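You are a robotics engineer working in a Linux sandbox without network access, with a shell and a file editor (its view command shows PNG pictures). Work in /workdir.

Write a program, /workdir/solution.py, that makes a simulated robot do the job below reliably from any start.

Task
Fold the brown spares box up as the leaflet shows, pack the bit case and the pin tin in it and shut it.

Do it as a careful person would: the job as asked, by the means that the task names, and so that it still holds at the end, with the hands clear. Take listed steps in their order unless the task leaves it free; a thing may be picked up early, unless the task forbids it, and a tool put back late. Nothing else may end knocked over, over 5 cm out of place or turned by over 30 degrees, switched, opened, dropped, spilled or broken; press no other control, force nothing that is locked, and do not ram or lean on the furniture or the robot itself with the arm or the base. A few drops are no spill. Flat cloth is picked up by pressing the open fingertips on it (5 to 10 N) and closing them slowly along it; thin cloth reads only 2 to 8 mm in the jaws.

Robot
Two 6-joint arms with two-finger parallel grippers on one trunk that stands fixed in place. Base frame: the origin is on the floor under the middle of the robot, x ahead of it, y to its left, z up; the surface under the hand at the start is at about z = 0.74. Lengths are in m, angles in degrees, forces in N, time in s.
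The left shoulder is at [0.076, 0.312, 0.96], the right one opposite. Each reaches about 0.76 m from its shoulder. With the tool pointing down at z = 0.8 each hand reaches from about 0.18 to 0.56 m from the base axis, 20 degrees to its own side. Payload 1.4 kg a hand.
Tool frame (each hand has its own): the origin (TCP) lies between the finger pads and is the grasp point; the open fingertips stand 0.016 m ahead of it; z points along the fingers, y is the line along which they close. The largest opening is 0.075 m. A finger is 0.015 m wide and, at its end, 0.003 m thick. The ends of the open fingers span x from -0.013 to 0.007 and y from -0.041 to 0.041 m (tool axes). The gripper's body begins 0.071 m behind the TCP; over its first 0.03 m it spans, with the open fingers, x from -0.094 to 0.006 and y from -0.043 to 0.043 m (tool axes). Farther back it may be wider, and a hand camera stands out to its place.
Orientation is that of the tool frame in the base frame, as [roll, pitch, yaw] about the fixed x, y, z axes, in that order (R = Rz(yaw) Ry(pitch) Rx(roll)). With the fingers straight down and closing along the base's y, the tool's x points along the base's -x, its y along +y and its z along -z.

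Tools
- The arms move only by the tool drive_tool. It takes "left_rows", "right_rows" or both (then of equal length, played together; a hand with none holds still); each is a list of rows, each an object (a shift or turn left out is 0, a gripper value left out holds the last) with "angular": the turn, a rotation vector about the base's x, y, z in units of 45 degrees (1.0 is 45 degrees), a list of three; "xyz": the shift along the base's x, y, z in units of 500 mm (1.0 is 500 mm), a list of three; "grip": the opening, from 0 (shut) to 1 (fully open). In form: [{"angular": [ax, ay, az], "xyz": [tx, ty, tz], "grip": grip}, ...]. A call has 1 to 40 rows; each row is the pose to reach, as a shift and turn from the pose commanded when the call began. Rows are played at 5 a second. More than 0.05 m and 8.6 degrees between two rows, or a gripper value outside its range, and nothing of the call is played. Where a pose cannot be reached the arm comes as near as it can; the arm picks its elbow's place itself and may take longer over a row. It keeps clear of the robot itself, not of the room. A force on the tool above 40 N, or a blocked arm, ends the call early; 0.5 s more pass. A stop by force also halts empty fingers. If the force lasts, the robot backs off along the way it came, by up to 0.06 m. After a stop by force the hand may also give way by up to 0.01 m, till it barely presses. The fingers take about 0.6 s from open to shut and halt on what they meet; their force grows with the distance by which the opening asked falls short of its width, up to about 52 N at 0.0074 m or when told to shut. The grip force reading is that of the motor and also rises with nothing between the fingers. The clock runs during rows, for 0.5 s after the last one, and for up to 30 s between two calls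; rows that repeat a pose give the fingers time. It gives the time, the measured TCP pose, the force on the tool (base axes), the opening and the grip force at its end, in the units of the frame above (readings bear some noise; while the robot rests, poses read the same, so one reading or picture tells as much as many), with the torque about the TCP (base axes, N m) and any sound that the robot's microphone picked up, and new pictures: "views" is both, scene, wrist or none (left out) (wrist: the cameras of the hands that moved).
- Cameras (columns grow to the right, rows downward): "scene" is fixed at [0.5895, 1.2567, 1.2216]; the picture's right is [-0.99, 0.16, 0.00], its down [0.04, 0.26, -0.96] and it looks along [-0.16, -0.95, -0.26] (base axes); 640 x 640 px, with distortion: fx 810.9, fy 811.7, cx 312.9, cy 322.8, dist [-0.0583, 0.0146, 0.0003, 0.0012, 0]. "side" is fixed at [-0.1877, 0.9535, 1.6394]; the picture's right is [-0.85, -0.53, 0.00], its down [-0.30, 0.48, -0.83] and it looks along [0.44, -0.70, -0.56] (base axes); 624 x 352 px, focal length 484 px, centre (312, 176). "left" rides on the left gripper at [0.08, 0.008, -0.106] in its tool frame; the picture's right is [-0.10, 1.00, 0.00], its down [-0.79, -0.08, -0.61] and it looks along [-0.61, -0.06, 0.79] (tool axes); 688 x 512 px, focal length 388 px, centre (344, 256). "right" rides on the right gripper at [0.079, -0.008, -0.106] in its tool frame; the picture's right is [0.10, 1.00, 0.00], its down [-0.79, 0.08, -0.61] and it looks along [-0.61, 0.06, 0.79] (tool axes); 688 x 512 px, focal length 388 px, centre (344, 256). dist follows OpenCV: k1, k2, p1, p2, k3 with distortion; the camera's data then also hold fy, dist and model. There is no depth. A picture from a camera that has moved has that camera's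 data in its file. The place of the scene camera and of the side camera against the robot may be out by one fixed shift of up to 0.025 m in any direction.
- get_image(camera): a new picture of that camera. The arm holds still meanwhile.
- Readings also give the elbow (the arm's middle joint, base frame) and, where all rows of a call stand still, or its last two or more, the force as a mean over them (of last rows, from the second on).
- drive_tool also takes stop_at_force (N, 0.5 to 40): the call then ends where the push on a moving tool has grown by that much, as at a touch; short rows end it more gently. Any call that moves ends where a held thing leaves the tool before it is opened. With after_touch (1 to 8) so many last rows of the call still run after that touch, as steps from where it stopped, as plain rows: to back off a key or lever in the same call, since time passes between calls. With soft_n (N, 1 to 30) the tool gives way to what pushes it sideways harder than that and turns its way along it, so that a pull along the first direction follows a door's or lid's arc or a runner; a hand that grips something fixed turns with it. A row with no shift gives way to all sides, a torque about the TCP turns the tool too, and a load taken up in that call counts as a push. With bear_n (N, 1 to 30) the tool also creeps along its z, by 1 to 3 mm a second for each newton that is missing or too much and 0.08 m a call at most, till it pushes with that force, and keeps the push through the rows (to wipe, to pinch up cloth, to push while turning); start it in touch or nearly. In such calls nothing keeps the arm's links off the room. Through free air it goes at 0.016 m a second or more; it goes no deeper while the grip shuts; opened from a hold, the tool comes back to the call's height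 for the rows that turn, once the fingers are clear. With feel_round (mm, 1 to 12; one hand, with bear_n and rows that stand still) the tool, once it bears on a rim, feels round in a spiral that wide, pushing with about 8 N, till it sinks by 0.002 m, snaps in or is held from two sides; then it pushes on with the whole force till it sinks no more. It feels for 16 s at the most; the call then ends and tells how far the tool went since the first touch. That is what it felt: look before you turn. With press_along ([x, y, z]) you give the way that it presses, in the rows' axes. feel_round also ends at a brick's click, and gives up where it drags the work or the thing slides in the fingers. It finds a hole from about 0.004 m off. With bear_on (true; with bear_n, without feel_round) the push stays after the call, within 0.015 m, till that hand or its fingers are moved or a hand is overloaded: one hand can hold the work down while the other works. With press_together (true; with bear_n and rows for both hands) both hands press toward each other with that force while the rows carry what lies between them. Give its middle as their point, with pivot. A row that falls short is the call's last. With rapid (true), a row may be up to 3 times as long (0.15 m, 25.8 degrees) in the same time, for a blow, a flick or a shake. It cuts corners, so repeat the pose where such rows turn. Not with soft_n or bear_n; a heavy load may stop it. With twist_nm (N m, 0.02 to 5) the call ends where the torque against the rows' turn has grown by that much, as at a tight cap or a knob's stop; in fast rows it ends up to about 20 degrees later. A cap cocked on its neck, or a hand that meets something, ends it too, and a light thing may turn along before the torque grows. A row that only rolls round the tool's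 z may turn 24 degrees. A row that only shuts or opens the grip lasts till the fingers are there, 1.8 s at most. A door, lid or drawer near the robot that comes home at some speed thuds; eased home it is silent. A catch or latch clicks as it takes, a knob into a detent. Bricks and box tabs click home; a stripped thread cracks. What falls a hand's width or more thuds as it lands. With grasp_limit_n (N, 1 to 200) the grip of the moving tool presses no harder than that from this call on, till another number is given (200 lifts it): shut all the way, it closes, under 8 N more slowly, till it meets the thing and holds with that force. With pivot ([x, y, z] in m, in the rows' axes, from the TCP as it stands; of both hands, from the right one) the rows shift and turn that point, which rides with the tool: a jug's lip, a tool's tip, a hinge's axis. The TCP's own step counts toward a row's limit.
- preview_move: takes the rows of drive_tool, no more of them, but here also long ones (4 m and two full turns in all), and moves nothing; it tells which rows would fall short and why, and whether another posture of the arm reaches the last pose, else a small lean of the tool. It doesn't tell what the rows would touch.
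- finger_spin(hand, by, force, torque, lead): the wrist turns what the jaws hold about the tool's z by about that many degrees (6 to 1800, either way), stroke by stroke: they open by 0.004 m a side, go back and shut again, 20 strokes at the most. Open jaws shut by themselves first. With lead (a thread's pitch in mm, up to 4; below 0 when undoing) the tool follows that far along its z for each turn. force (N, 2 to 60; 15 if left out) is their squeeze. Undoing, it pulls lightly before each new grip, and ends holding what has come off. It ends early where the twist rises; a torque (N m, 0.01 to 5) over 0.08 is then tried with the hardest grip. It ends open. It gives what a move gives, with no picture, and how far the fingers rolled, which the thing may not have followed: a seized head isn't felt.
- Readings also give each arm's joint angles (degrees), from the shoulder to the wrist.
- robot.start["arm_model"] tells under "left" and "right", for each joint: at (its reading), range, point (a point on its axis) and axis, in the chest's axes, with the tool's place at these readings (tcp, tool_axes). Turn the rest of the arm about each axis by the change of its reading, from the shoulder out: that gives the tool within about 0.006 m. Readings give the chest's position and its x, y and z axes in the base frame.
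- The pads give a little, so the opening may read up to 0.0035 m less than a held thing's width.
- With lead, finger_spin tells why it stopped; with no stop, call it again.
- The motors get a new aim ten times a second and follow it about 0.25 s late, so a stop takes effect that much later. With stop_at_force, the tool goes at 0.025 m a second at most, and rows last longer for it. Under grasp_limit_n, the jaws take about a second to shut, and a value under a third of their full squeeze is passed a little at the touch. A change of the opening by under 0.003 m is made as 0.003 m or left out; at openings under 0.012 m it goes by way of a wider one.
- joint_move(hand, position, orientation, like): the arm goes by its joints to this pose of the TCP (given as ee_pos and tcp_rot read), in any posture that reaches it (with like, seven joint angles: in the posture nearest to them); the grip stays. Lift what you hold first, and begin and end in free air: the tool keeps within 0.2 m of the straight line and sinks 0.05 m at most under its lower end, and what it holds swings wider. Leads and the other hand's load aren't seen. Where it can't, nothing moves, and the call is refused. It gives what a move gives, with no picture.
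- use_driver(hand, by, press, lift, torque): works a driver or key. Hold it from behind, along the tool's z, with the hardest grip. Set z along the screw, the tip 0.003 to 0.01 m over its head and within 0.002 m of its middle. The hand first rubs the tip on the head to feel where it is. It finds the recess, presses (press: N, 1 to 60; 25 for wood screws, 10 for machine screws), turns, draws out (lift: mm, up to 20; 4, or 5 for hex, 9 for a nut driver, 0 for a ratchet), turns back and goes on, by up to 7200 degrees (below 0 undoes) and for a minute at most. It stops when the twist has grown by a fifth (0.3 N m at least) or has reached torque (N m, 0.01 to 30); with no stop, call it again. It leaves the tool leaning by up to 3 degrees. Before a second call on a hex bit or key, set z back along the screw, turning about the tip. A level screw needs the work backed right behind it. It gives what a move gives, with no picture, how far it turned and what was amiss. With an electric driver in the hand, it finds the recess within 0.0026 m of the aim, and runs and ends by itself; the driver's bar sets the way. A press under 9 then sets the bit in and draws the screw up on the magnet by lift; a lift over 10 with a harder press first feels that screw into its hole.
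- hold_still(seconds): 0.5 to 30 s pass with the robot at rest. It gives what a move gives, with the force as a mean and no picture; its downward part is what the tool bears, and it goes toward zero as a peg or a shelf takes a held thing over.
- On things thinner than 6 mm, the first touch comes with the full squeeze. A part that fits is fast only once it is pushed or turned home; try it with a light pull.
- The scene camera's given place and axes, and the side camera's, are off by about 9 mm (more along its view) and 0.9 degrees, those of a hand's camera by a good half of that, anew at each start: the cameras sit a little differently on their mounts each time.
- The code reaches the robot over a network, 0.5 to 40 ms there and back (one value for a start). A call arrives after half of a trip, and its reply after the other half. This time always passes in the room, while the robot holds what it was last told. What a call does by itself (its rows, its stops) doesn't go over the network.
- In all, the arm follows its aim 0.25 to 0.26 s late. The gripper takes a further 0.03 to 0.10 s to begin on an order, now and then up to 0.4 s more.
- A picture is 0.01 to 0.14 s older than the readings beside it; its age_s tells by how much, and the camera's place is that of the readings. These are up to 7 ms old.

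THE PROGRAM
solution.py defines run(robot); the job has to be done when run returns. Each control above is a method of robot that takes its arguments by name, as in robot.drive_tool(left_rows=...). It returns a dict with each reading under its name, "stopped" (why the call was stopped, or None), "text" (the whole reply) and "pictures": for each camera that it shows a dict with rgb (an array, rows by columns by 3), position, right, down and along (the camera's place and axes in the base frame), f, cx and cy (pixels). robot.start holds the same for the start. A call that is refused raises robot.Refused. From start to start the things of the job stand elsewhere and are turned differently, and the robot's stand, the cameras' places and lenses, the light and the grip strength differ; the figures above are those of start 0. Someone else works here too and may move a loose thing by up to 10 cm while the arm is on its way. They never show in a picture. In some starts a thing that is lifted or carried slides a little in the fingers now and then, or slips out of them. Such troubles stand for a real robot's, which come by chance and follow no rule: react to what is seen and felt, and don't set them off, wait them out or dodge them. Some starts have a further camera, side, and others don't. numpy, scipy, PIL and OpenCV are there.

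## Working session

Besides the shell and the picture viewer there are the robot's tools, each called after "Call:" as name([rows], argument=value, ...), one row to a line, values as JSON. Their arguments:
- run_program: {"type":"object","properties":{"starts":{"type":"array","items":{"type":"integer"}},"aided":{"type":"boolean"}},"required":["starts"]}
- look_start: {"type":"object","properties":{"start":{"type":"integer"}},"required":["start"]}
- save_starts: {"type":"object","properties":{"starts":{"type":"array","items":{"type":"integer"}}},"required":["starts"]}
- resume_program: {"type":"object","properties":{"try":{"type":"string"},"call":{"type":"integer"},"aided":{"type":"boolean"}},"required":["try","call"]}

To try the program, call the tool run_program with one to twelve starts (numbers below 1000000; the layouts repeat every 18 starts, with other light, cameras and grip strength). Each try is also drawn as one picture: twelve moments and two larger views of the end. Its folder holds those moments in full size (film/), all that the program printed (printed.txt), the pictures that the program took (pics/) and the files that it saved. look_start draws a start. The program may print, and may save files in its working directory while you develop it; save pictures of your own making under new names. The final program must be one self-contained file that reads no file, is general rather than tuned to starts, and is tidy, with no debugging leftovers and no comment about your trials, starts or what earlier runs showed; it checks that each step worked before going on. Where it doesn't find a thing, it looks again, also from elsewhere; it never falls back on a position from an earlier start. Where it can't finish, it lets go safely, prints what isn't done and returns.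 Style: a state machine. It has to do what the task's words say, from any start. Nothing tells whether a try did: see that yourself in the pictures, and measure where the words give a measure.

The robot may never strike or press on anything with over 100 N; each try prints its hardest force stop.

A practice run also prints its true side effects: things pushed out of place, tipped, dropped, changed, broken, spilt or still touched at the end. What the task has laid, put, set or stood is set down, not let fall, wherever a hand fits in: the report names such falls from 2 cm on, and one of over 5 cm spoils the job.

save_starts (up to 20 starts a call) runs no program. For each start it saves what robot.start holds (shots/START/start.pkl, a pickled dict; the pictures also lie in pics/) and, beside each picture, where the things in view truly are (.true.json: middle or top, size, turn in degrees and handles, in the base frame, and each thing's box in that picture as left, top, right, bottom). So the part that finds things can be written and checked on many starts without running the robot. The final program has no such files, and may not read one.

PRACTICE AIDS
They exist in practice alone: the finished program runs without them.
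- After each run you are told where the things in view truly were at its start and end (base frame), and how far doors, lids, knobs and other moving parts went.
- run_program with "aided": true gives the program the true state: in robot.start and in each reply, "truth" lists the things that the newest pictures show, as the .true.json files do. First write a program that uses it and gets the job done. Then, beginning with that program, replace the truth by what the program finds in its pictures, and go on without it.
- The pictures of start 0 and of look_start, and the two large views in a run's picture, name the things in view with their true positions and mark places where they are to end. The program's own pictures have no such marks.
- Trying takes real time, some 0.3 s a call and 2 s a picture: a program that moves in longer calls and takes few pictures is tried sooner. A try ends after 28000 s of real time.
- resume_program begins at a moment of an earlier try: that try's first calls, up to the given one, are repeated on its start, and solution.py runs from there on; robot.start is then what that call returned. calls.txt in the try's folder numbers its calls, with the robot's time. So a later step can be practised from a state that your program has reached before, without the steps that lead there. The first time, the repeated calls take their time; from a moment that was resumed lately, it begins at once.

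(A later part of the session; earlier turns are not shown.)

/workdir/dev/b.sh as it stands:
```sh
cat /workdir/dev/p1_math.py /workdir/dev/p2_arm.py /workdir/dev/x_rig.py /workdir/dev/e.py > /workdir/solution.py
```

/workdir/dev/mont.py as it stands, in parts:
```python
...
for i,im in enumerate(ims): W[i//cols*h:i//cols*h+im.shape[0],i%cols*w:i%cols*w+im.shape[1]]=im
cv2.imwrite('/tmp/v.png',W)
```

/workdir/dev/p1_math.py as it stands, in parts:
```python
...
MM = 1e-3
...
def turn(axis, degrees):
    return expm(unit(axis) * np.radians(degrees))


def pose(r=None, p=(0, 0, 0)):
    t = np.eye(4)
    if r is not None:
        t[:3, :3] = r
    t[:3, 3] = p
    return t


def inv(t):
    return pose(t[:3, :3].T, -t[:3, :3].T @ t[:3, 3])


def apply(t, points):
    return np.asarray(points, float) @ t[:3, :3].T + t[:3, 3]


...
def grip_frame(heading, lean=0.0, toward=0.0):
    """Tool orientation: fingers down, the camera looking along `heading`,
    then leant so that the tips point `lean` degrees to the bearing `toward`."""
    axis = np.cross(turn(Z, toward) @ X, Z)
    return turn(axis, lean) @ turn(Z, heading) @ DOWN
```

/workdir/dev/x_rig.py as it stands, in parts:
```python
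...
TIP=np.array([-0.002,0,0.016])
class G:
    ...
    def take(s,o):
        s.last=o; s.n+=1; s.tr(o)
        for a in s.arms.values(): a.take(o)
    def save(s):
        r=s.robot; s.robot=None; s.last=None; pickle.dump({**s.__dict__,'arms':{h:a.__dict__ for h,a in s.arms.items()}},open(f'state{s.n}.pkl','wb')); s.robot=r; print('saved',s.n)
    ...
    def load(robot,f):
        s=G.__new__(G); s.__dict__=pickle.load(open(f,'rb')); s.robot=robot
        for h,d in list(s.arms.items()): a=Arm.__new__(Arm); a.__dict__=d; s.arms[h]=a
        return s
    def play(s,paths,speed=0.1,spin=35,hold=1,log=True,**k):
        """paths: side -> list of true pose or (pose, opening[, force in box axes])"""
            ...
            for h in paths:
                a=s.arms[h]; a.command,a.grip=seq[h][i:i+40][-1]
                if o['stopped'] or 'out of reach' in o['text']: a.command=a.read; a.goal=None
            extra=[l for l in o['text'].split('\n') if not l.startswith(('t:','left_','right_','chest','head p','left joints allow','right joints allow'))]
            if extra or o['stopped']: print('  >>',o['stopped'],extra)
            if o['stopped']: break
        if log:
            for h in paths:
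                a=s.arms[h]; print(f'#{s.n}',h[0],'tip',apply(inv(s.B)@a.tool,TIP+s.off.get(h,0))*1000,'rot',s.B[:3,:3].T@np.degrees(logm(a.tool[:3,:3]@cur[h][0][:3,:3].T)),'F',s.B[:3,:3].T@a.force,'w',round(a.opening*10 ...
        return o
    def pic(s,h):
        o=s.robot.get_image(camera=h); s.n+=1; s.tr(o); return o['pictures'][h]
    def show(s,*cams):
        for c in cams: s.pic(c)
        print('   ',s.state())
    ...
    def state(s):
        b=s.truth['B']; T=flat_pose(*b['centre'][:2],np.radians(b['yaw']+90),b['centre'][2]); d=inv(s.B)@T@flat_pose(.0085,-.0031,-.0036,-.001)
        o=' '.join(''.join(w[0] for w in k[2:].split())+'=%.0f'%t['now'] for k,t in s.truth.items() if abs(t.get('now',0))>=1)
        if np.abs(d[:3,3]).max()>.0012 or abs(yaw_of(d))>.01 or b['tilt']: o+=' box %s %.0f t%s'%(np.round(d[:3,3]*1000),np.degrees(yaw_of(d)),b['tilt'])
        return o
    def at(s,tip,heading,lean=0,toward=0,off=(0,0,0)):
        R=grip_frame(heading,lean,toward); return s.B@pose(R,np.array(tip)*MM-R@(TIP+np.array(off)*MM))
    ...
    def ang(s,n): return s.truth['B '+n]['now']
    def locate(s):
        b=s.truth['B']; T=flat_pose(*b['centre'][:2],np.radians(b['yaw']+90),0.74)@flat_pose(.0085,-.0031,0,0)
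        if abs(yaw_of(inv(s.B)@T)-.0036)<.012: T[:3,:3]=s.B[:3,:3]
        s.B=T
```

Call:
resume_program(try="012_start1", call=66, aided=true)

```text
start 1: the program ran to its end; ended at 176 s after 30 calls; force stops 0; side effects: none; picture: runs/013_start1/film.png
truly, at the start (base frame, m): brown spares box middle [0.407, -0.049, 0.741], turned -94.0 degrees; bit case middle [0.448, -0.266, 0.749], turned -175.0 degrees; brown spares box inside top [0.409, -0.049, 0.743], turned -94.0 degrees; pin tin middle [0.47, 0.129, 0.749], turned 23.0 degrees; brown spares box right front ear middle [0.315, -0.157, 0.741], turned to -0.0 degrees (shut 90.0, open 0.0); brown spares box right side middle [0.4, -0.162, 0.741], turned to 0.0 degrees (shut 90.0, open 0.0); brown spares box right back ear middle [0.482, -0.167, 0.741], turned to 0.0 degrees (shut 90.0, open 0.0); brown spares box front wall middle [0.324, -0.044, 0.741], turned to -0.0 degrees (shut 90.0, open 0.0); brown spares box wall top middle [0.299, -0.042, 0.741], turned to -0.0 degrees (shut 90.0, open 0.0); brown spares box inner wall middle [0.275, -0.041, 0.741], turned to 0.0 degrees (shut 90.0, open 0.0); brown spares box back wall middle [0.49, -0.055, 0.741], turned to -0.0 degrees (shut 90.0, open 0.0); brown spares box right lid wing middle [0.564, -0.162, 0.741], turned to 0.0 degrees (shut 90.0, open 0.0); brown spares box left front ear middle [0.329, 0.069, 0.741], turned to -0.0 degrees (shut 90.0, open 0.0); brown spares box lid middle [0.568, -0.06, 0.741], turned to -0.0 degrees (shut 90.0, open 0.0); brown spares box left side middle [0.414, 0.064, 0.741], turned to 0.0 degrees (shut 90.0, open 0.0); box leaflet middle [0.533, -0.546, 0.873], turned -94.0 degrees
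truly, at the end (base frame, m): brown spares box middle [0.411, -0.062, 0.741], turned -92.0 degrees; bit case middle [0.448, -0.266, 0.749], turned -175.0 degrees; brown spares box inside top [0.413, -0.062, 0.743], turned -92.0 degrees; pin tin middle [0.47, 0.129, 0.749], turned 23.0 degrees; brown spares box left side middle [0.415, 0.05, 0.747], turned to 14.5 degrees (shut 90.0, open 0.0); brown spares box left front ear middle [0.33, 0.053, 0.747], turned to 0.0 degrees (shut 90.0, open 0.0); brown spares box left back ear middle [0.498, 0.047, 0.747], turned to 0.1 degrees (shut 90.0, open 0.0); brown spares box right side middle [0.407, -0.175, 0.742], turned to 0.2 degrees (shut 90.0, open 0.0); brown spares box right front ear middle [0.322, -0.172, 0.742], turned to 0.3 degrees (shut 90.0, open 0.0); brown spares box right back ear middle [0.489, -0.178, 0.742], turned to 0.2 degrees (shut 90.0, open 0.0); brown spares box front wall middle [0.328, -0.059, 0.742], turned to 0.1 degrees (shut 90.0, open 0.0); brown spares box back wall middle [0.494, -0.065, 0.741], turned to 0.0 degrees (shut 90.0, open 0.0); brown spares box wall top middle [0.303, -0.058, 0.742], turned to -0.0 degrees (shut 90.0, open 0.0); brown spares box left lid wing middle [0.579, 0.035, 0.742], turned to 0.1 degrees (shut 90.0, open 0.0); brown spares box inner wall middle [0.279, -0.057, 0.742], turned to -0.0 degrees (shut 90.0, open 0.0); brown spares box lid middle [0.572, -0.068, 0.742], turned to -0.0 degrees (shut 90.0, open 0.0)
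truly, parts that move: brown spares box right front ear turns from 90 (shut) to 0 (open) degrees: -0 at the start, -0 to 0.3 on the way, 0.3 at the end; brown spares box right side turns from 90 (shut) to 0 (open) degrees: 0 at the start, 0 to 0.2 on the way, 0.2 at the end; brown spares box right back ear turns from 90 (shut) to 0 (open) degrees: 0 at the start, 0 to 0.2 on the way, 0.2 at the end; brown spares box front wall turns from 90 (shut) to 0 (open) degrees: -0 at the start, -0 to 0.3 on the way, 0.1 at the end; brown spares box wall top turns from 90 (shut) to 0 (open) degrees: -0 at the start, -0 to -0 on the way, -0 at the end; brown spares box inner wall turns from 90 (shut) to 0 (open) degrees: 0 at the start, 0 to 0 on the way, -0 at the end; brown spares box back wall turns from 90 (shut) to 0 (open) degrees: -0 at the start, -0 to 0.2 on the way, 0 at the end; brown spares box right lid wing turns from 90 (shut) to 0 (open) degrees: 0 at the start, 0 to 0 on the way, 0 at the end
12
#68 l tip [-2.2 73.   1.3] rot [-0.1  0.5 -0.2] F [-1.7 -0.  14.9] w 64 ls=12
#69 l tip [-1.9 73.8  2. ] rot [-0.3  0.8  0.6] F [ 0.1 -0.4 15.2] w 50 ls=41
#70 l tip [-2.3 81.   1.4] rot [ 2.5  0.7 -0.1] F [ 1.3  0.8 18.1] w 70 ls=18 box [ 0. -3.  0.] 0 t0
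#71 l tip [-1.8 78.3  1.6] rot [1.2 0.8 0.1] F [ 0.7  0.5 14.4] w 46 ls=19
#72 l tip [-1.8 79.7  0.6] rot [1.  0.7 0.5] F [ 4.2 -0.5 15.1] w 38 ls=42 box [ 0. -2.  0.] 0 t0
#73 l tip [-1.9 90.4  1.6] rot [ 4.4  0.5 -0. ] F [ 1.   1.7 18.6] w 70 ls=16 box [ 0. -3.  1.] 0 t0
#74 l tip [-1.7 81.7  1.5] rot [ 1.9  0.6 -0. ] F [-0.9  0.5 16.7] w 40 ls=15 box [ 0. -1.  1.] 1 t0
#75 l tip [-1.6 81.6  0. ] rot [1.3 1.  0.4] F [-0.1  2.1 16.2] w 40 ls=38 box [ 0. -1.  0.] 1 t0
#76 l tip [-2.1 91.6  1.5] rot [4.5 0.5 0.1] F [ 1.4  2.5 18. ] w 69 ls=16 box [ 0. -1.  1.] 1 t0
#77 l tip [-1.8 83.4  1.4] rot [2.1 0.6 0. ] F [-0.6  1.2 17.1] w 40 ls=15
#78 l tip [-1.7 83.3  0. ] rot [1.2 0.7 0.3] F [ 1.8  2.3 15.5] w 39 ls=38
#79 l tip [-1.9 93.6  1.8] rot [5.  0.4 0.2] F [ 0.8  2.2 18.9] w 70 ls=15
#80 l tip [-1.4 85.   1.5] rot [2.7 0.5 0.2] F [ 1.4 -0.1 17.4] w 40 ls=15 box [1. 3. 1.] 1 t0
#81 l tip [-1.9 84.7 -0. ] rot [1.7 1.  0.5] F [-0.5  2.6 14.5] w 39 ls=37 box [1. 3. 0.] 1 t0
#82 l tip [-1.9 95.   1.9] rot [4.8 0.7 0. ] F [ 2.2  2.1 18.3] w 69 ls=15 box [1. 3. 1.] 1 t0
saved 83
#84 l tip [ -2.5 103.5   5.5] rot [ 5.5  1.6 -0.2] F [-0.2  6.5 17.5] w 42 ls=15 box [1. 3. 0.] 1 t0
#85 l tip [-2.3 94.   2.6] rot [ 5.5  0.5 -0.3] F [ 1.9  1.6 17.2] w 49 ls=14 box [1. 3. 1.] 1 t0
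#86 l tip [-2.5 93.   3.3] rot [ 4.   1.3 -0.5] F [ 3.   1.6 15.7] w 18 ls=14 box [1. 4. 0.] 1 t0
#87 l tip [-2.4 94.1  3.2] rot [ 5.4  0.4 -0.9] F [ 0.9  0.9 17.1] w 50 ls=14 box [1. 4. 0.] 1 t0
#88 l tip [-2.2 93.   3.3] rot [ 3.7  1.5 -0.2] F [ 3.8  0.5 15.4] w 18 ls=14 box [-0.  4.  0.] 0 t0
#89 l tip [-2.3 93.8  3.2] rot [ 5.3  0.7 -0.9] F [ 0.3  1.2 16.4] w 49 ls=14 box [-0.  4.  0.] 0 t0
#90 l tip [-2.2 92.7  2.7] rot [ 4.2  1.3 -0.6] F [ 3.9  0.5 15.2] w 14 ls=14 box [-0.  5.  0.] 0 t0
#91 l tip [-2.7 94.6  3.3] rot [ 5.4  0.7 -0.9] F [ 1.1  1.3 16.3] w 49 ls=14 box [-0.  5.  0.] 0 t0
#92 l tip [-2.2 93.   3. ] rot [ 3.8  1.5 -0.5] F [ 3.2 -1.7 16. ] w 10 ls=14 box [-0.  5.  1.] 0 t0
#93 l tip [-2.5 94.2  3.1] rot [ 6.   0.7 -1.3] F [-0.2  2.9 15.9] w 49 ls=14 box [-0.  4.  0.] 0 t0
#94 l tip [-0.4 70.9 75. ] rot [ 0.7  0.2 -0.2] F [ 0.1  0.1 -1.8] w 60 ls=14 box [  5. -10.   0.] 2 t0
    ls=14 box [  5. -10.   0.] 2 t0
saved 96
```

```bash
cd /workdir; python3 - <<'EOF'
s=open('dev/x_rig.py').read()
s=s.replace("""'tip',apply(inv(s.B)@a.tool,TIP+s.off.get(h,0))*1000,""","""'tips',*[apply(inv(s.B)@a.tool,TIP+[0,e*a.opening/2,0])*1000 for e in((-1,1) if a.opening>.006 else (0,))],""")
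s=s.replace("""'w',round(a.opening*1000),s.state())""","""'w',round(a.opening*1000,1),'gf',round(o[h+'_gripper_force']),s.state())""")
open('dev/x_rig.py','w').write(s)
EOF
cat > dev/e.py <<'EOF'
def run(robot):
    g=G.load(robot,'/workdir/runs/012_start1/state66.pkl'); at=g.at; g.locate()
    def P(vi,z,th,w):
        R=turn(X,th)@grip_frame(0,8,0); off=np.array([.003,-w/2*MM,0]); g.off={'left':off}
        return g.B@pose(R,np.array([0,vi,z])*MM-R@(TIP+off))
    F=(0,0,-16); vi=72; r0=4; A=g.arms['left']
    def E(a): a=np.radians(a); return np.array([91.5+43.5*np.cos(a)+1.5*np.sin(a)-vi,43.5*np.sin(a)-1.5])
    def sw(a,r): e=E(a); r=np.radians(r); return e@[-np.sin(r),np.cos(r)],e@[np.cos(r),np.sin(r)]
    g.play({'left':[(P(vi-2,20,r0,72),.072),(P(vi-2,3,r0,72),.072),(P(vi-2,3,r0,72),.072,F)]},speed=.05)
    for cyc in range(5):
        s,w=sw(g.ang('left side'),r0)
        g.play({'left':[(P(vi,3,r0,w),(w-8)*MM,F)]},speed=.05,grasp_limit_n=12,hold=4); 
        a=g.ang('left side')
        if a>80: break
        s,w=sw(a,r0); path=[]
        for b in np.arange(a+4,120,4):
            e=E(b); L=np.hypot(*e); th=np.degrees(np.arctan2(e[1],e[0])-np.arcsin(s/L)); w=np.sqrt(L*L-s*s)
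            if th>23: break
            path.append((P(vi,3,th,w),(w-8)*MM,F))
        g.play({'left':path},speed=.05,spin=20); 
        if g.ang('left side')>80: break
        w=sw(g.ang('left side')-30,r0)[1]+4
        g.play({'left':[(P(vi,3,23,w),w*MM,F),(P(vi,3,r0,w),w*MM,F)]},speed=.08,spin=30)
    g.pic('left'); g.save()
    if g.ang('left side')<60: return
    for th in (10,20,25):
        g.play({'left':[(P(vi,3,th,20),.018,F)]},speed=.05,spin=20,hold=3,grasp_limit_n=15)
        g.play({'left':[(P(vi,3,th,50),.05,F)]},speed=.08,spin=20,hold=3)
    for w in (15,11):
        g.play({'left':[(P(vi,3,th,w+2),w*MM,F)]},speed=.05,spin=20,hold=3,grasp_limit_n=25)
        g.play({'left':[(P(vi,3,th,50),.05,F)]},speed=.08,spin=20,hold=3)
    g.play({'left':[(P(69,3,4,60),.06),(P(69,80,0,60),.06)]},speed=.05)
    g.take(robot.hold_still(seconds=20)); g.show('left'); g.save()
EOF
sh dev/b.sh
```

```text
(no output)
```

Call:
resume_program(try="012_start1", call=66, aided=true)

```text
start 1: the program ran to its end; ended at 132 s after 17 calls; force stops 0; side effects: spares is still touched; picture: runs/014_start1/film.png
truly, at the start (base frame, m): brown spares box middle [0.407, -0.049, 0.741], turned -94.0 degrees; bit case middle [0.448, -0.266, 0.749], turned -175.0 degrees; brown spares box inside top [0.409, -0.049, 0.743], turned -94.0 degrees; pin tin middle [0.47, 0.129, 0.749], turned 23.0 degrees; brown spares box right front ear middle [0.315, -0.157, 0.741], turned to -0.0 degrees (shut 90.0, open 0.0); brown spares box right side middle [0.4, -0.162, 0.741], turned to 0.0 degrees (shut 90.0, open 0.0); brown spares box right back ear middle [0.482, -0.167, 0.741], turned to 0.0 degrees (shut 90.0, open 0.0); brown spares box front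 wall middle [0.324, -0.044, 0.741], turned to -0.0 degrees (shut 90.0, open 0.0); brown spares box wall top middle [0.299, -0.042, 0.741], turned to -0.0 degrees (shut 90.0, open 0.0); brown spares box inner wall middle [0.275, -0.041, 0.741], turned to 0.0 degrees (shut 90.0, open 0.0); brown spares box back wall middle [0.49, -0.055, 0.741], turned to -0.0 degrees (shut 90.0, open 0.0); brown spares box right lid wing middle [0.564, -0.162, 0.741], turned to 0.0 degrees (shut 90.0, open 0.0); brown spares box left front ear middle [0.329, 0.069, 0.741], turned to -0.0 degrees (shut 90.0, open 0.0); brown spares box lid middle [0.568, -0.06, 0.741], turned to -0.0 degrees (shut 90.0, open 0.0); brown spares box left side middle [0.414, 0.064, 0.741], turned to 0.0 degrees (shut 90.0, open 0.0); box leaflet middle [0.533, -0.546, 0.873], turned -94.0 degrees
truly, at the end (base frame, m): brown spares box middle [0.407, -0.046, 0.741], turned -93.0 degrees; bit case middle [0.448, -0.266, 0.749], turned -175.0 degrees; brown spares box inside top [0.409, -0.047, 0.743], turned -93.0 degrees; pin tin middle [0.47, 0.129, 0.749], turned 23.0 degrees; brown spares box left side middle [0.414, 0.066, 0.747], turned to 15.2 degrees (shut 90.0, open 0.0); brown spares box left back ear middle [0.496, 0.061, 0.747], turned to 0.1 degrees (shut 90.0, open 0.0); brown spares box left front ear middle [0.329, 0.071, 0.747], turned to 0.0 degrees (shut 90.0, open 0.0); brown spares box right side middle [0.401, -0.159, 0.742], turned to 0.2 degrees (shut 90.0, open 0.0); brown spares box front wall middle [0.324, -0.042, 0.742], turned to 0.1 degrees (shut 90.0, open 0.0); brown spares box back wall middle [0.49, -0.051, 0.741], turned to 0.1 degrees (shut 90.0, open 0.0); brown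 spares box wall top middle [0.299, -0.04, 0.742], turned to -0.0 degrees (shut 90.0, open 0.0); brown spares box right front ear middle [0.316, -0.154, 0.742], turned to 0.1 degrees (shut 90.0, open 0.0); brown spares box right back ear middle [0.483, -0.164, 0.742], turned to 0.1 degrees (shut 90.0, open 0.0); brown spares box left lid wing middle [0.577, 0.047, 0.742], turned to 0.1 degrees (shut 90.0, open 0.0); brown spares box inner wall middle [0.275, -0.039, 0.742], turned to -0.0 degrees (shut 90.0, open 0.0); brown spares box lid middle [0.568, -0.056, 0.742], turned to -0.1 degrees (shut 90.0, open 0.0)
truly, parts that move: brown spares box right front ear turns from 90 (shut) to 0 (open) degrees: -0 at the start, -0 to 0.1 on the way, 0.1 at the end; brown spares box right side turns from 90 (shut) to 0 (open) degrees: 0 at the start, 0 to 0.2 on the way, 0.2 at the end; brown spares box right back ear turns from 90 (shut) to 0 (open) degrees: 0 at the start, 0 to 0.1 on the way, 0.1 at the end; brown spares box front wall turns from 90 (shut) to 0 (open) degrees: -0 at the start, -0 to 0.1 on the way, 0.1 at the end; brown spares box wall top turns from 90 (shut) to 0 (open) degrees: -0 at the start, -0 to -0 on the way, -0 at the end; brown spares box inner wall turns from 90 (shut) to 0 (open) degrees: 0 at the start, 0 to 0 on the way, -0 at the end; brown spares box back wall turns from 90 (shut) to 0 (open) degrees: -0 at the start, -0 to 0.1 on the way, 0.1 at the end; brown spares box right lid wing turns from 90 (shut) to 0 (open) degrees: 0 at the start, 0 to 0 on the way, 0 at the end
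#67 l tips [ 1.  72.6  2.4] [  1.2 144.1   8. ] rot [ 0.5  0.3 -0.1] F [-0.5 -0.1 14.7] w 71.7 gf 0 ls=12
#68 l tips [ 1.2 73.9  2.3] [  1.3 134.7   6.5] rot [-0.   0.6 -0.1] F [-0.5  1.3 15.5] w 60.9 gf 8 ls=14
#69 l tips [ 1.4 77.5  3.9] [  1.3 127.1  22. ] rot [-0.3  0.8  0.4] F [-0.4  1.  14.4] w 52.8 gf 4 ls=35
#70 l tips [ 1.4 79.3  2.4] [  1.8 145.7   9.7] rot [ 2.3  0.3 -0.3] F [ 0.5  0.  17. ] w 66.8 gf 0 ls=13
#71 l tips [ 1.3 80.3  2.4] [  1.4 134.9   7.3] rot [ 1.1  0.3 -0.2] F [ 0.7  0.2 16.3] w 54.9 gf 5 ls=13 box [-0.  1.  0.] 1 t0
#72 l tips [ 1.2 79.6  3.6] [  1.3 128.4  22. ] rot [0.3 1.1 0.3] F [-0.4  1.6 15.3] w 52.2 gf 6 ls=34 box [-0.  1.  0.] 1 t0
#73 l tips [ 1.2 81.3  2.2] [  1.7 147.7  10. ] rot [ 2.7  0.4 -0.4] F [ 1.4  0.1 16.2] w 66.8 gf 0 ls=13 box [-0.  1.  0.] 1 t0
#74 l tips [ 1.5 82.3  2.4] [  1.7 136.3   7.3] rot [ 1.1  0.4 -0.2] F [ 0.7  0.6 17.2] w 54.2 gf 0 ls=13 box [-0.  2.  0.] 1 t0
#75 l tips [ 1.3 80.   3.7] [  1.6 130.   22.9] rot [ 0.6  1.  -0. ] F [ 0.4  1.3 15.8] w 53.6 gf 0 ls=15 box [-0.  2.  0.] 1 t0
#76 l tips [ 1.3 81.6  2.3] [  1.5 145.2   9.5] rot [ 2.5  0.4 -0.2] F [ 1.   1.3 17.8] w 64.0 gf 0 ls=15 box [-0.  2.  0.] 1 t0
#77 l tips [ 1.3 83.1  2.5] [  1.6 137.1   7.7] rot [ 1.6  0.5 -0.2] F [-0.6  0.7 16.1] w 54.2 gf 0 ls=15 box [-0.  3.  0.] 1 t0
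#78 l tips [ 1.2 81.4  3.7] [  1.4 128.5  21.6] rot [ 0.5  0.9 -0. ] F [-0.3  2.1 14.5] w 50.4 gf 0 ls=15 box [-0.  3.  0.] 1 t0
#79 l tips [ 1.3 83.2  2.4] [  1.7 146.8  10.3] rot [ 3.1  0.5 -0.3] F [ 1.   1.2 17. ] w 64.0 gf 0 ls=15 box [-0.  3.  0.] 1 t0
#80 l tips [ 1.3 84.1  2.4] [  1.5 138.    8. ] rot [ 1.9  0.2 -0.2] F [ 0.2  0.4 16.8] w 54.2 gf 0 ls=15 box [-0.  4.  0.] 1 t0
#81 l tips [ 1.2 82.3  3.6] [  1.5 129.3  21.7] rot [0.8 1.  0. ] F [ 0.4  1.9 15.6] w 50.4 gf 0 ls=15 box [-0.  5.  0.] 1 t0
#82 l tips [ 1.2 84.3  2.5] [  1.6 147.8  10.4] rot [ 3.1  0.3 -0.3] F [ 0.7  0.2 17.5] w 64.0 gf 0 ls=15 box [-0.  5.  0.] 1 t0
saved 83
```

```bash
cd /workdir; cat > dev/e.py <<'EOF'
def run(robot):
    g=G.load(robot,'/workdir/runs/012_start1/state66.pkl'); at=g.at; g.locate(); g.off={}
    H=at((0,10,3),20,20,70)
    L=lambda v,z:at((0,v,z),0,35,-80)
    g.play({'left':[(at((0,120,60),0,10,-60),0),L(150,25)],'right':[at((0,-60,60),20,20,70),at((0,0,20),20,20,70)]},log=False)
    g.play({'right':[H,(H,0,(0,0,-18))],'left':[L(146,3),L(146,3)]},speed=.05)
    g.play({'left':[(L(146,0),0,(0,0,-2)),(L(122,0),0,(0,-2,-2))]},speed=.04); g.pic('left')
    def arc(a,r=31,f=4):
        a=np.radians(a); return (L(91.5+r*np.cos(a)+3*np.sin(a),1.5+r*np.sin(a)-3*np.cos(a)),0,(0,-f*np.sin(a),f*np.cos(a)))
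    prev=10
    for top in (60,90,105,115,125):
        g.play({'left':[arc(a) for a in range(prev,top+1,5)]},speed=.04,hold=3)
        prev=top-40
        g.play({'left':[arc(a,f=0) for a in range(top,prev-1,-5)]},speed=.04,hold=3)
        if top==90: g.pic('left'); g.save()
    g.take(robot.hold_still(seconds=20)); g.show('left'); g.save()
EOF
sh dev/b.sh
```

```text
(no output)
```

Call:
resume_program(try="012_start1", call=66, aided=true)

```text
start 1: the program ran to its end; ended at 164 s after 17 calls; force stops 0; side effects: spares is still touched; spares left side is still touched; picture: runs/015_start1/film.png
truly, at the start (base frame, m): brown spares box middle [0.407, -0.049, 0.741], turned -94.0 degrees; bit case middle [0.448, -0.266, 0.749], turned -175.0 degrees; brown spares box inside top [0.409, -0.049, 0.743], turned -94.0 degrees; pin tin middle [0.47, 0.129, 0.749], turned 23.0 degrees; brown spares box right front ear middle [0.315, -0.157, 0.741], turned to -0.0 degrees (shut 90.0, open 0.0); brown spares box right side middle [0.4, -0.162, 0.741], turned to 0.0 degrees (shut 90.0, open 0.0); brown spares box right back ear middle [0.482, -0.167, 0.741], turned to 0.0 degrees (shut 90.0, open 0.0); brown spares box front wall middle [0.324, -0.044, 0.741], turned to -0.0 degrees (shut 90.0, open 0.0); brown spares box wall top middle [0.299, -0.042, 0.741], turned to -0.0 degrees (shut 90.0, open 0.0); brown spares box inner wall middle [0.275, -0.041, 0.741], turned to 0.0 degrees (shut 90.0, open 0.0); brown spares box back wall middle [0.49, -0.055, 0.741], turned to -0.0 degrees (shut 90.0, open 0.0); brown spares box right lid wing middle [0.564, -0.162, 0.741], turned to 0.0 degrees (shut 90.0, open 0.0); brown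 spares box left front ear middle [0.329, 0.069, 0.741], turned to -0.0 degrees (shut 90.0, open 0.0); brown spares box lid middle [0.568, -0.06, 0.741], turned to -0.0 degrees (shut 90.0, open 0.0); brown spares box left side middle [0.414, 0.064, 0.741], turned to 0.0 degrees (shut 90.0, open 0.0); box leaflet middle [0.533, -0.546, 0.873], turned -94.0 degrees
truly, at the end (base frame, m): brown spares box middle [0.406, -0.051, 0.741], turned -94.0 degrees; bit case middle [0.448, -0.266, 0.749], turned -175.0 degrees; brown spares box inside top [0.408, -0.052, 0.743], turned -94.0 degrees; pin tin middle [0.471, 0.128, 0.749], turned 23.0 degrees; brown spares box left side middle [0.412, 0.044, 0.763], turned to 79.5 degrees (shut 90.0, open 0.0); brown spares box front wall middle [0.323, -0.046, 0.742], turned to 0.0 degrees (shut 90.0, open 0.0); brown spares box left front ear middle [0.327, 0.049, 0.763], turned to 0.0 degrees (shut 90.0, open 0.0); brown spares box back wall middle [0.49, -0.057, 0.741], turned to 0.1 degrees (shut 90.0, open 0.0); brown spares box left back ear middle [0.495, 0.039, 0.762], turned to 0.1 degrees (shut 90.0, open 0.0); brown spares box wall top middle [0.298, -0.045, 0.742], turned to -0.0 degrees (shut 90.0, open 0.0); brown spares box right side middle [0.399, -0.164, 0.742], turned to 0.2 degrees (shut 90.0, open 0.0); brown spares box inner wall middle [0.274, -0.043, 0.742], turned to -0.0 degrees (shut 90.0, open 0.0); brown spares box right front ear middle [0.314, -0.159, 0.742], turned to 0.0 degrees (shut 90.0, open 0.0); brown spares box right back ear middle [0.482, -0.169, 0.742], turned to 0.2 degrees (shut 90.0, open 0.0); brown spares box lid middle [0.567, -0.061, 0.742], turned to -0.0 degrees (shut 90.0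, open 0.0); brown spares box left lid wing middle [0.576, 0.041, 0.742], turned to 0.1 degrees (shut 90.0, open 0.0)
truly, parts that move: brown spares box right front ear turns from 90 (shut) to 0 (open) degrees: -0 at the start, -0 to -0 on the way, 0 at the end; brown spares box right side turns from 90 (shut) to 0 (open) degrees: 0 at the start, 0 to 0.2 on the way, 0.2 at the end; brown spares box right back ear turns from 90 (shut) to 0 (open) degrees: 0 at the start, 0 to 0.2 on the way, 0.2 at the end; brown spares box front wall turns from 90 (shut) to 0 (open) degrees: -0 at the start, -0 to -0 on the way, 0 at the end; brown spares box wall top turns from 90 (shut) to 0 (open) degrees: -0 at the start, -0 to -0 on the way, -0 at the end; brown spares box inner wall turns from 90 (shut) to 0 (open) degrees: 0 at the start, 0 to 0 on the way, -0 at the end; brown spares box back wall turns from 90 (shut) to 0 (open) degrees: -0 at the start, -0 to 0.1 on the way, 0.1 at the end; brown spares box right lid wing turns from 90 (shut) to 0 (open) degrees: 0 at the start, 0 to 0 on the way, 0 at the end
#68 r tips [-1.9  5.6  2.5] rot [-0.9  0.2 -0.1] F [ 0.2  0.1 17.6] w 0.0 gf 42 ls=12
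#68 l tips [  2.2 146.4   5.2] rot [-0.2 -0.4  0.2] F [ 0.1 -0.3  0.4] w 0.0 gf 0 ls=12
#69 l tips [ -0.4 131.3   0.8] rot [0.8 0.2 0.5] F [-3.6  5.4  4.1] w 0.0 gf 0 ls=11
#71 l tips [  0.1 114.3  28.9] rot [-0.2  0.2  0.4] F [-0.1  5.5  1.1] w 0.0 gf 0 ls=55
#72 l tips [  1.  127.8   9.6] rot [1.9 0.3 0.7] F [0.5 1.5 0.9] w 0.0 gf 0 ls=27
#73 l tips [ 1.1 93.3 33.3] rot [-1.1 -0.2 -0. ] F [-0.4  3.  -1.1] w 0.0 gf 0 ls=88
#74 l tips [  1.4 115.2  23.4] rot [ 1.1 -0.3  0.6] F [-0.6  0.7  0.2] w 0.0 gf 0 ls=55
saved 75
#76 l tips [-0.  86.8 32.8] rot [-0.  -0.2 -0.5] F [-0.7  4.2 -1.1] w 0.0 gf 0 ls=100
#77 l tips [  0.9 108.8  26.6] rot [1.1 0.1 0.3] F [ 0.9 -0.3 -0.7] w 0.0 gf 0 ls=64
#78 l tips [-0.8 81.6 31.1] rot [ 0.  -0.1 -0.1] F [-0.3  3.3  1.8] w 0.0 gf 0 ls=109
#79 l tips [  0.9 104.7  27.1] rot [1.1 0.1 0.2] F [ 0.7  0.1 -1. ] w 0.0 gf 0 ls=70
#80 l tips [-0.5 76.8 28.8] rot [ 0.  -0.1 -0.4] F [0.2 2.4 0.5] w 0.0 gf 0 ls=118
#81 l tips [ 0.3 98.5 28. ] rot [0.7 0.1 0. ] F [ 1.4  0.6 -0.5] w 0.0 gf 0 ls=82
    ls=80
saved 83
```

```bash
cd /workdir; cat > dev/e.py <<'EOF'
def run(robot):
    g=G.load(robot,'/workdir/runs/015_start1/state83.pkl'); at=g.at
    L=lambda v,z:at((0,v,z),0,35,-80)
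    def arc(a,r=31,f=4):
        a=np.radians(a); return (L(91.5+r*np.cos(a)+3*np.sin(a),1.5+r*np.sin(a)-3*np.cos(a)),0,(0,-f*np.sin(a),f*np.cos(a)))
    def wait(t):
        g.take(robot.hold_still(seconds=t)); print('  wait',t,g.ang('left side'))
    def push(top,t):
        g.play({'left':[arc(a) for a in range(70,top+1,5)]},speed=.04,hold=3,log=False); print('push',top,g.ang('left side'))
        if t: wait(t)
        g.play({'left':[arc(a,f=0) for a in range(top,54,-5)]},speed=.06,hold=1,log=False); print('  free',g.ang('left side'))
        wait(2); wait(10)
    g.play({'left':[arc(55,f=0)]}); wait(5); wait(30); wait(30)
    push(125,0); push(125,10); push(135,0); push(140,0); g.save(); wait(30); wait(30)
    print(g.last['text'])
EOF
sh dev/b.sh
```

```text
(no output)
```

Call:
resume_program(try="015_start1", call=83, aided=true)

```text
start 1: the program ran to its end; ended at 388 s after 23 calls; force stops 0; side effects: spares is still touched; picture: runs/016_start1/film.png
truly, at the start (base frame, m): brown spares box middle [0.407, -0.049, 0.741], turned -94.0 degrees; bit case middle [0.448, -0.266, 0.749], turned -175.0 degrees; brown spares box inside top [0.409, -0.049, 0.743], turned -94.0 degrees; pin tin middle [0.47, 0.129, 0.749], turned 23.0 degrees; brown spares box right front ear middle [0.315, -0.157, 0.741], turned to -0.0 degrees (shut 90.0, open 0.0); brown spares box right side middle [0.4, -0.162, 0.741], turned to 0.0 degrees (shut 90.0, open 0.0); brown spares box right back ear middle [0.482, -0.167, 0.741], turned to 0.0 degrees (shut 90.0, open 0.0); brown spares box front wall middle [0.324, -0.044, 0.741], turned to -0.0 degrees (shut 90.0, open 0.0); brown spares box wall top middle [0.299, -0.042, 0.741],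 turned to -0.0 degrees (shut 90.0, open 0.0); brown spares box inner wall middle [0.275, -0.041, 0.741], turned to 0.0 degrees (shut 90.0, open 0.0); brown spares box back wall middle [0.49, -0.055, 0.741], turned to -0.0 degrees (shut 90.0, open 0.0); brown spares box right lid wing middle [0.564, -0.162, 0.741], turned to 0.0 degrees (shut 90.0, open 0.0); brown spares box left front ear middle [0.329, 0.069, 0.741], turned to -0.0 degrees (shut 90.0, open 0.0); brown spares box lid middle [0.568, -0.06, 0.741], turned to -0.0 degrees (shut 90.0, open 0.0); brown spares box left side middle [0.414, 0.064, 0.741], turned to 0.0 degrees (shut 90.0, open 0.0); box leaflet middle [0.533, -0.546, 0.873], turned -94.0 degrees
truly, at the end (base frame, m): brown spares box middle [0.406, -0.051, 0.741], turned -94.0 degrees; bit case middle [0.448, -0.266, 0.749], turned -175.0 degrees; brown spares box inside top [0.408, -0.051, 0.743], turned -94.0 degrees; pin tin middle [0.471, 0.128, 0.749], turned 23.0 degrees; brown spares box left side middle [0.412, 0.045, 0.763], turned to 77.5 degrees (shut 90.0, open 0.0); brown spares box front wall middle [0.323, -0.046, 0.742], turned to 0.0 degrees (shut 90.0, open 0.0); brown spares box left front ear middle [0.327, 0.05, 0.762], turned to -0.5 degrees (shut 90.0, open 0.0); brown spares box back wall middle [0.489, -0.056, 0.741], turned to 0.1 degrees (shut 90.0, open 0.0); brown spares box left back ear middle [0.495, 0.04, 0.762], turned to -0.5 degrees (shut 90.0, open 0.0); brown spares box wall top middle [0.298, -0.045, 0.742], turned to -0.0 degrees (shut 90.0, open 0.0); brown spares box right side middle [0.399, -0.164, 0.742], turned to 0.2 degrees (shut 90.0, open 0.0); brown spares box inner wall middle [0.274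, -0.043, 0.742], turned to -0.0 degrees (shut 90.0, open 0.0); brown spares box right front ear middle [0.314, -0.159, 0.742], turned to -0.0 degrees (shut 90.0, open 0.0); brown spares box right back ear middle [0.482, -0.169, 0.742], turned to 0.2 degrees (shut 90.0, open 0.0); brown spares box lid middle [0.567, -0.061, 0.742], turned to -0.1 degrees (shut 90.0, open 0.0); brown spares box left lid wing middle [0.576, 0.041, 0.742], turned to 0.1 degrees (shut 90.0, open 0.0)
truly, parts that move: brown spares box right front ear turns from 90 (shut) to 0 (open) degrees: -0 at the start, -0 to -0 on the way, -0 at the end; brown spares box right side turns from 90 (shut) to 0 (open) degrees: 0 at the start, 0 to 0.2 on the way, 0.2 at the end; brown spares box right back ear turns from 90 (shut) to 0 (open) degrees: 0 at the start, 0 to 0.2 on the way, 0.2 at the end; brown spares box front wall turns from 90 (shut) to 0 (open) degrees: -0 at the start, -0 to -0 on the way, 0 at the end; brown spares box wall top turns from 90 (shut) to 0 (open) degrees: -0 at the start, -0 to -0 on the way, -0 at the end; brown spares box inner wall turns from 90 (shut) to 0 (open) degrees: 0 at the start, 0 to 0 on the way, -0 at the end; brown spares box back wall turns from 90 (shut) to 0 (open) degrees: -0 at the start, -0 to 0.1 on the way, 0.1 at the end; brown spares box right lid wing turns from 90 (shut) to 0 (open) degrees: 0 at the start, 0 to 0 on the way, 0 at the end
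#84 l tips [ -0.1 110.9  24.5] rot [ 0.3 -0.  -0.1] F [-0.3 -0.5 -0.6] w 0.0 gf 0 ls=64
  wait 5 64.3
  wait 30 64.3
  wait 30 64.2
push 125 119.3
  free 67.1
  wait 2 67.1
  wait 10 67.1
push 125 120.8
  wait 10 121.4
  free 71.7
  wait 2 71.7
  wait 10 71.7
push 135 131.8
  free 75.1
  wait 2 75.1
  wait 10 75.1
push 140 134.4
  free 77.5
  wait 2 77.5
  wait 10 77.5
saved 104
  wait 30 77.5
  wait 30 77.5
t: 387.5
left_ee_pos: [0.4133, 0.0718, 0.7783]
left_tcp_rot: [-145.7, 2.5, 178.4]
left_force: [-0.6, -0.4, 0.8]
left_mean force: [0.08, -0.09, 0.0]
left_moment: [0.02, 0.0, 0.03]
left_grip_width: 0.0
left_gripper_force: 0.0
left_joint angles: [19.0, 44.1, 0.0, 99.0, 23.1, 58.2, 20.5]
left_elbow: [0.2529, 0.2341, 1.149]
right_ee_pos: [0.4025, -0.0511, 0.7572]
right_tcp_rot: [164.5, 11.5, -163.4]
right_force: [0.1, -0.8, 18.5]
right_mean force: [0.26, -0.46, 18.41]
right_moment: [0.02, 0.03, 0.04]
right_grip_width: 0.0
right_gripper_force: 41.4
right_joint angles: [29.8, 44.2, 0.0, 97.5, 23.6, 77.5, 13.3]
right_elbow: [0.237, -0.1991, 1.1488]
chest position: [-0.0002, -0.0, 0.9599]
chest axes: [[1.0, 0.0, 0.0002], [0.0, 1.0, 0.0], [-0.0002, 0.0, 1.0]]
head pan, tilt: [-9.5, 64.5]
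```

```bash
cd /workdir; cat > dev/e.py <<'EOF'
def run(robot):
    import time; t0=time.time()
    g=G.load(robot,'/workdir/runs/016_start1/state104.pkl'); at=g.at
    L=lambda v,z:at((0,v,z),0,35,-80)
    def arc(a,r=31,f=4):
        a=np.radians(a); return (L(91.5+r*np.cos(a)+3*np.sin(a),1.5+r*np.sin(a)-3*np.cos(a)),0,(0,-f*np.sin(a),f*np.cos(a)))
    def wait(t):
        g.take(robot.hold_still(seconds=t)); print('  wait',t,g.ang('left side'),g.arms['left'].force)
    def push(top,t,f=4):
        g.play({'left':[arc(a,f=f) for a in range(70,top+1,5)]},speed=.04,hold=3); print('push',top,g.ang('left side'))
        while t>0: wait(min(t,30)); t-=30
        g.play({'left':[arc(a,f=0) for a in range(top,59,-5)]},speed=.06,hold=1,log=False); print('  free',g.ang('left side'),time.time()-t0)
    push(140,10); push(140,30); push(140,60); g.save(); push(155,0,6); push(165,0,8); g.pic('left'); g.save()
EOF
sh dev/b.sh
```

```text
(no output)
```

Call:
resume_program(try="016_start1", call=104, aided=true)

```text
start 1: the program ran to its end; ended at 476 s after 15 calls; force stops 0; side effects: spares is still touched; spares left side is still touched; picture: runs/017_start1/film.png
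truly, at the start (base frame, m): brown spares box middle [0.407, -0.049, 0.741], turned -94.0 degrees; bit case middle [0.448, -0.266, 0.749], turned -175.0 degrees; brown spares box inside top [0.409, -0.049, 0.743], turned -94.0 degrees; pin tin middle [0.47, 0.129, 0.749], turned 23.0 degrees; brown spares box right front ear middle [0.315, -0.157, 0.741], turned to -0.0 degrees (shut 90.0, open 0.0); brown spares box right side middle [0.4, -0.162, 0.741], turned to 0.0 degrees (shut 90.0, open 0.0); brown spares box right back ear middle [0.482, -0.167, 0.741], turned to 0.0 degrees (shut 90.0, open 0.0); brown spares box front wall middle [0.324, -0.044, 0.741], turned to -0.0 degrees (shut 90.0, open 0.0); brown spares box wall top middle [0.299, -0.042, 0.741], turned to -0.0 degrees (shut 90.0, open 0.0); brown spares box inner wall middle [0.275, -0.041, 0.741], turned to 0.0 degrees (shut 90.0, open 0.0); brown spares box back wall middle [0.49, -0.055, 0.741], turned to -0.0 degrees (shut 90.0, open 0.0); brown spares box right lid wing middle [0.564, -0.162, 0.741], turned to 0.0 degrees (shut 90.0, open 0.0); brown spares box left front ear middle [0.329, 0.069, 0.741], turned to -0.0 degrees (shut 90.0, open 0.0); brown spares box lid middle [0.568, -0.06, 0.741], turned to -0.0 degrees (shut 90.0, open 0.0); brown spares box left side middle [0.414, 0.064, 0.741], turned to 0.0 degrees (shut 90.0, open 0.0); box leaflet middle [0.533, -0.546, 0.873], turned -94.0 degrees
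truly, at the end (base frame, m): brown spares box middle [0.406, -0.052, 0.741], turned -94.0 degrees; bit case middle [0.448, -0.266, 0.749], turned -175.0 degrees; brown spares box inside top [0.408, -0.052, 0.743], turned -94.0 degrees; pin tin middle [0.471, 0.128, 0.749], turned 23.0 degrees; brown spares box left side middle [0.413, 0.053, 0.758], turned to 51.5 degrees (shut 90.0, open 0.0); brown spares box front wall middle [0.323, -0.047, 0.742], turned to 0.0 degrees (shut 90.0, open 0.0); brown spares box left front ear middle [0.328, 0.059, 0.758], turned to -1.2 degrees (shut 90.0, open 0.0); brown spares box back wall middle [0.489, -0.057, 0.741], turned to 0.1 degrees (shut 90.0, open 0.0); brown spares box left back ear middle [0.495, 0.048, 0.758], turned to -1.3 degrees (shut 90.0, open 0.0); brown spares box wall top middle [0.298, -0.045, 0.742], turned to -0.0 degrees (shut 90.0, open 0.0); brown spares box right side middle [0.399, -0.165, 0.742], turned to 0.2 degrees (shut 90.0, open 0.0); brown spares box inner wall middle [0.274, -0.044, 0.742], turned to -0.0 degrees (shut 90.0, open 0.0); brown spares box right front ear middle [0.314, -0.159, 0.742], turned to -0.0 degrees (shut 90.0, open 0.0); brown spares box right back ear middle [0.482, -0.169, 0.742], turned to 0.2 degrees (shut 90.0, open 0.0); brown spares box lid middle [0.567, -0.062, 0.742], turned to -0.1 degrees (shut 90.0, open 0.0); brown spares box left lid wing middle [0.576, 0.041, 0.742], turned to 0.0 degrees (shut 90.0, open 0.0)
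truly, parts that move: brown spares box right front ear turns from 90 (shut) to 0 (open) degrees: -0 at the start, -0 to -0 on the way, -0 at the end; brown spares box right side turns from 90 (shut) to 0 (open) degrees: 0 at the start, 0 to 0.2 on the way, 0.2 at the end; brown spares box right back ear turns from 90 (shut) to 0 (open) degrees: 0 at the start, 0 to 0.2 on the way, 0.2 at the end; brown spares box front wall turns from 90 (shut) to 0 (open) degrees: -0 at the start, -0 to -0 on the way, 0 at the end; brown spares box wall top turns from 90 (shut) to 0 (open) degrees: -0 at the start, -0 to -0 on the way, -0 at the end; brown spares box inner wall turns from 90 (shut) to 0 (open) degrees: 0 at the start, 0 to 0 on the way, -0 at the end; brown spares box back wall turns from 90 (shut) to 0 (open) degrees: -0 at the start, -0 to 0.1 on the way, 0.1 at the end; brown spares box right lid wing turns from 90 (shut) to 0 (open) degrees: 0 at the start, 0 to 0 on the way, 0 at the end
#105 l tips [-2.2 65.  27.7] rot [-1.2  0.1 -0.6] F [-1.3  1.3  2.5] w 0.0 gf 0 lfe=-1 ls=135 lbe=-1
push 140 134.8
  wait 10 135.0 [-1.7  1.3  2.4]
  free 80.3 17.854475021362305
#108 l tips [-2.  64.6 28.2] rot [-1.4  0.2 -0.5] F [-0.2  1.6  3.7] w 0.0 gf 0 lfe=-2 ls=135 lbe=-2
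push 140 135.0
  wait 30 135.4 [-1.   1.5  2.8]
  free 80.6 55.927438497543335
#111 l tips [-2.1 64.2 28.5] rot [-1.3  0.1 -0.6] F [-0.9  1.5  3.2] w 0.0 gf 1 lfe=-2 ls=135 lbe=-2
push 140 135.0
  wait 30 135.4 [-0.5  2.   4. ]
  wait 30 135.6 [0.5 2.1 3.5]
  free 80.7 121.17999339103699
saved 114
#115 l tips [-7.8 64.8  9. ] rot [ 1.1  0.7 -0.7] F [-0.3  0.3  1.9] w 0.0 gf 0 lfe=-1 ls=66 lbe=-1
push 155 65.5
  free 52.4 131.59774899482727
#117 l tips [-11.   65.8   3.4] rot [ 1.8  1.6 -0.5] F [-1.3  0.5  5.3] w 0.0 gf 0 lfe=-1 ls=60 lbe=-1
push 165 59.7
  free 51.5 144.5180950164795
saved 119
```

```bash
cd /workdir; cat > dev/top.py <<'EOF'
import pickle,json,glob,cv2,numpy as np,sys
def project(p,P):
    R=np.array([p['right'],p['down'],p['along']]); c=(P-np.array(p['position']))@R.T
    z=np.maximum(c[...,2],1e-3); x=c[...,0]/z; y=c[...,1]/z; r2=x*x+y*y
    ok=(c[...,2]>.02)&(r2<4)
    if p.get('dist') is not None:
        k1,k2,p1,p2,k3=(list(p['dist'])+[0]*5)[:5]; s=1+k1*r2+k2*r2*r2+k3*r2**3
        x,y=x*s+2*p1*x*y+p2*(r2+2*x*x),y*s+p1*(r2+2*y*y)+2*p2*x*y
    return x*p['f']+p['cx'],y*p.get('fy',p['f'])+p['cy'],ok
tiles=[]
for s in range(18):
    st=pickle.load(open(f'shots/{s}/start.pkl','rb')); T={}
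    for f in glob.glob(f'shots/{s}/pics/*.true.json'):
        for t in json.load(open(f))['things']: T[t['name']]=t
    g=lambda n:(*np.round(T[n]['centre'][:2],3),T[n]['yaw']) if n in T else None
    b=g('brown spares box'); e=g('box leaflet')
    rel=lambda a,e:np.round((np.array(a[:2])-e[:2])@np.array([[np.cos(t:=np.radians(e[2]+90)),-np.sin(t)],[np.sin(t),np.cos(t)]]),3).tolist() if a and e else None
    print(s,'box',[float(v) for v in b],'easel',e and [float(v) for v in e],'rel box',rel(b,e),'case',rel(g('bit case'),e),'tin',rel(g('pin tin'),e),'robot',rel((0,0),e),list(st['pictures']),st['pictures']['scene'].get('model'))
    xs=np.arange(.95,-.05,-.004); ys=np.arange(.6,-.7,-.004); Yg,Xg=np.meshgrid(ys,xs); P=np.stack([Xg,Yg,0*Xg+.742],-1)
    out=np.zeros(P.shape,'u1'); best=np.zeros(Xg.shape)
    for c,p in st['pictures'].items():
        u,v,ok=project(p,P); im=cv2.remap(p['rgb'],u.astype('f4'),v.astype('f4'),cv2.INTER_LINEAR)*ok[...,None]
        f=im.astype(float); sc=(f.max(2)>0)*1+(f.max(2)>70)*1+((f[...,1]>f[...,0]*1.02)&(f.max(2)>40))*2+(c in('left','right'))*.5*(f.max(2)>70)
        out[sc>best]=im[sc>best]; best=np.maximum(best,sc)
    out=np.ascontiguousarray(out[...,::-1])
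    for x in (.2,.4,.6,.8): cv2.line(out,(0,int((.95-x)/.004)),(8,int((.95-x)/.004)),(0,0,255))
    for x in (.2,.4,.6,.8):
        for y in(-.4,-.2,0,.2,.4): cv2.circle(out,(int((.6-y)/.004),int((.95-x)/.004)),1,(0,0,255),-1)
    cv2.putText(out,str(s),(3,14),0,.5,(255,255,255),1); tiles.append(out)
tiles+=[tiles[0]*0]*2
cv2.imwrite('/tmp/v.png',np.vstack([np.hstack(tiles[i:i+4]) for i in range(0,20,4)]))
EOF
python3 dev/top.py
```

```text
0 box [0.333, 0.03, -121.0] easel [0.584, -0.551, -92.0] rel box [-0.271, 0.572] case [0.074, 0.32] tin [-0.088, 0.697] robot [-0.603, 0.53] ['scene', 'right', 'left', 'side'] radial
1 box [0.407, -0.049, -94.0] easel [0.533, -0.546, -94.0] rel box [-0.16, 0.487] case [-0.104, 0.273] tin [-0.11, 0.669] robot [-0.57, 0.507] ['scene', 'right', 'left', 'side'] radial
2 box [0.296, -0.055, -71.0] easel None rel box None case None tin None robot None ['scene', 'right', 'left', 'side'] radial
3 box [0.297, 0.082, -94.0] easel None rel box None case None tin None robot None ['scene', 'right', 'left', 'side'] radial
4 box [0.465, -0.073, -85.0] easel [0.626, -0.512, -91.0] rel box [-0.169, 0.436] case [-0.01, 0.292] tin [-0.11, 0.761] robot [-0.635, 0.501] ['scene', 'right', 'left', 'side'] radial
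5 box [0.348, -0.004, -66.0] easel [0.539, -0.505, -90.0] rel box [-0.191, 0.501] case [-0.005, 0.319] tin [-0.027, 0.715] robot [-0.539, 0.505] ['scene', 'right', 'left', 'side'] radial
6 box [0.332, -0.014, -87.0] easel None rel box None case None tin None robot None ['scene', 'right', 'left', 'side'] radial
7 box [0.336, 0.039, -94.0] easel None rel box None case None tin None robot None ['scene', 'right', 'left', 'side'] radial
8 box [0.364, -0.104, -73.0] easel None rel box None case None tin None robot None ['scene', 'right', 'left', 'side'] radial
9 box [0.481, -0.033, -76.0] easel None rel box None case None tin None robot None ['scene', 'right', 'left', 'side'] radial
10 box [0.317, -0.077, -65.0] easel None rel box None case None tin None robot None ['scene', 'right', 'left', 'side'] radial
11 box [0.457, 0.059, 163.0] easel [0.626, -0.468, -93.0] rel box [-0.196, 0.517] case [-0.032, 0.287] tin [-0.023, 0.62] robot [-0.65, 0.435] ['scene', 'right', 'left', 'side'] radial
12 box [0.295, 0.058, -96.0] easel [0.427, -0.424, -83.0] rel box [-0.072, 0.494] case [0.073, 0.272] tin [0.014, 0.749] robot [-0.372, 0.473] ['scene', 'right', 'left', 'side'] radial
13 box [0.371, 0.125, -70.0] easel None rel box None case None tin None robot None ['scene', 'right', 'left', 'side'] radial
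14 box [0.382, 0.069, -96.0] easel [0.461, -0.44, -85.0] rel box [-0.034, 0.514] case [0.029, 0.27] tin [0.1, 0.678] robot [-0.421, 0.479] ['scene', 'right', 'left', 'side'] radial
15 box [0.307, 0.058, -107.0] easel [0.431, -0.417, -104.0] rel box [-0.235, 0.431] case [0.046, 0.316] tin [-0.201, 0.628] robot [-0.519, 0.3] ['scene', 'right', 'left', 'side'] radial
16 box [0.354, -0.075, -67.0] easel None rel box None case None tin None robot None ['scene', 'right', 'left', 'side'] radial
17 box [0.468, 0.057, -62.0] easel [0.624, -0.506, -92.0] rel box [-0.176, 0.557] case [-0.073, 0.28] tin [-0.23, 0.718] robot [-0.641, 0.484] ['scene', 'right', 'left', 'side'] radial
```

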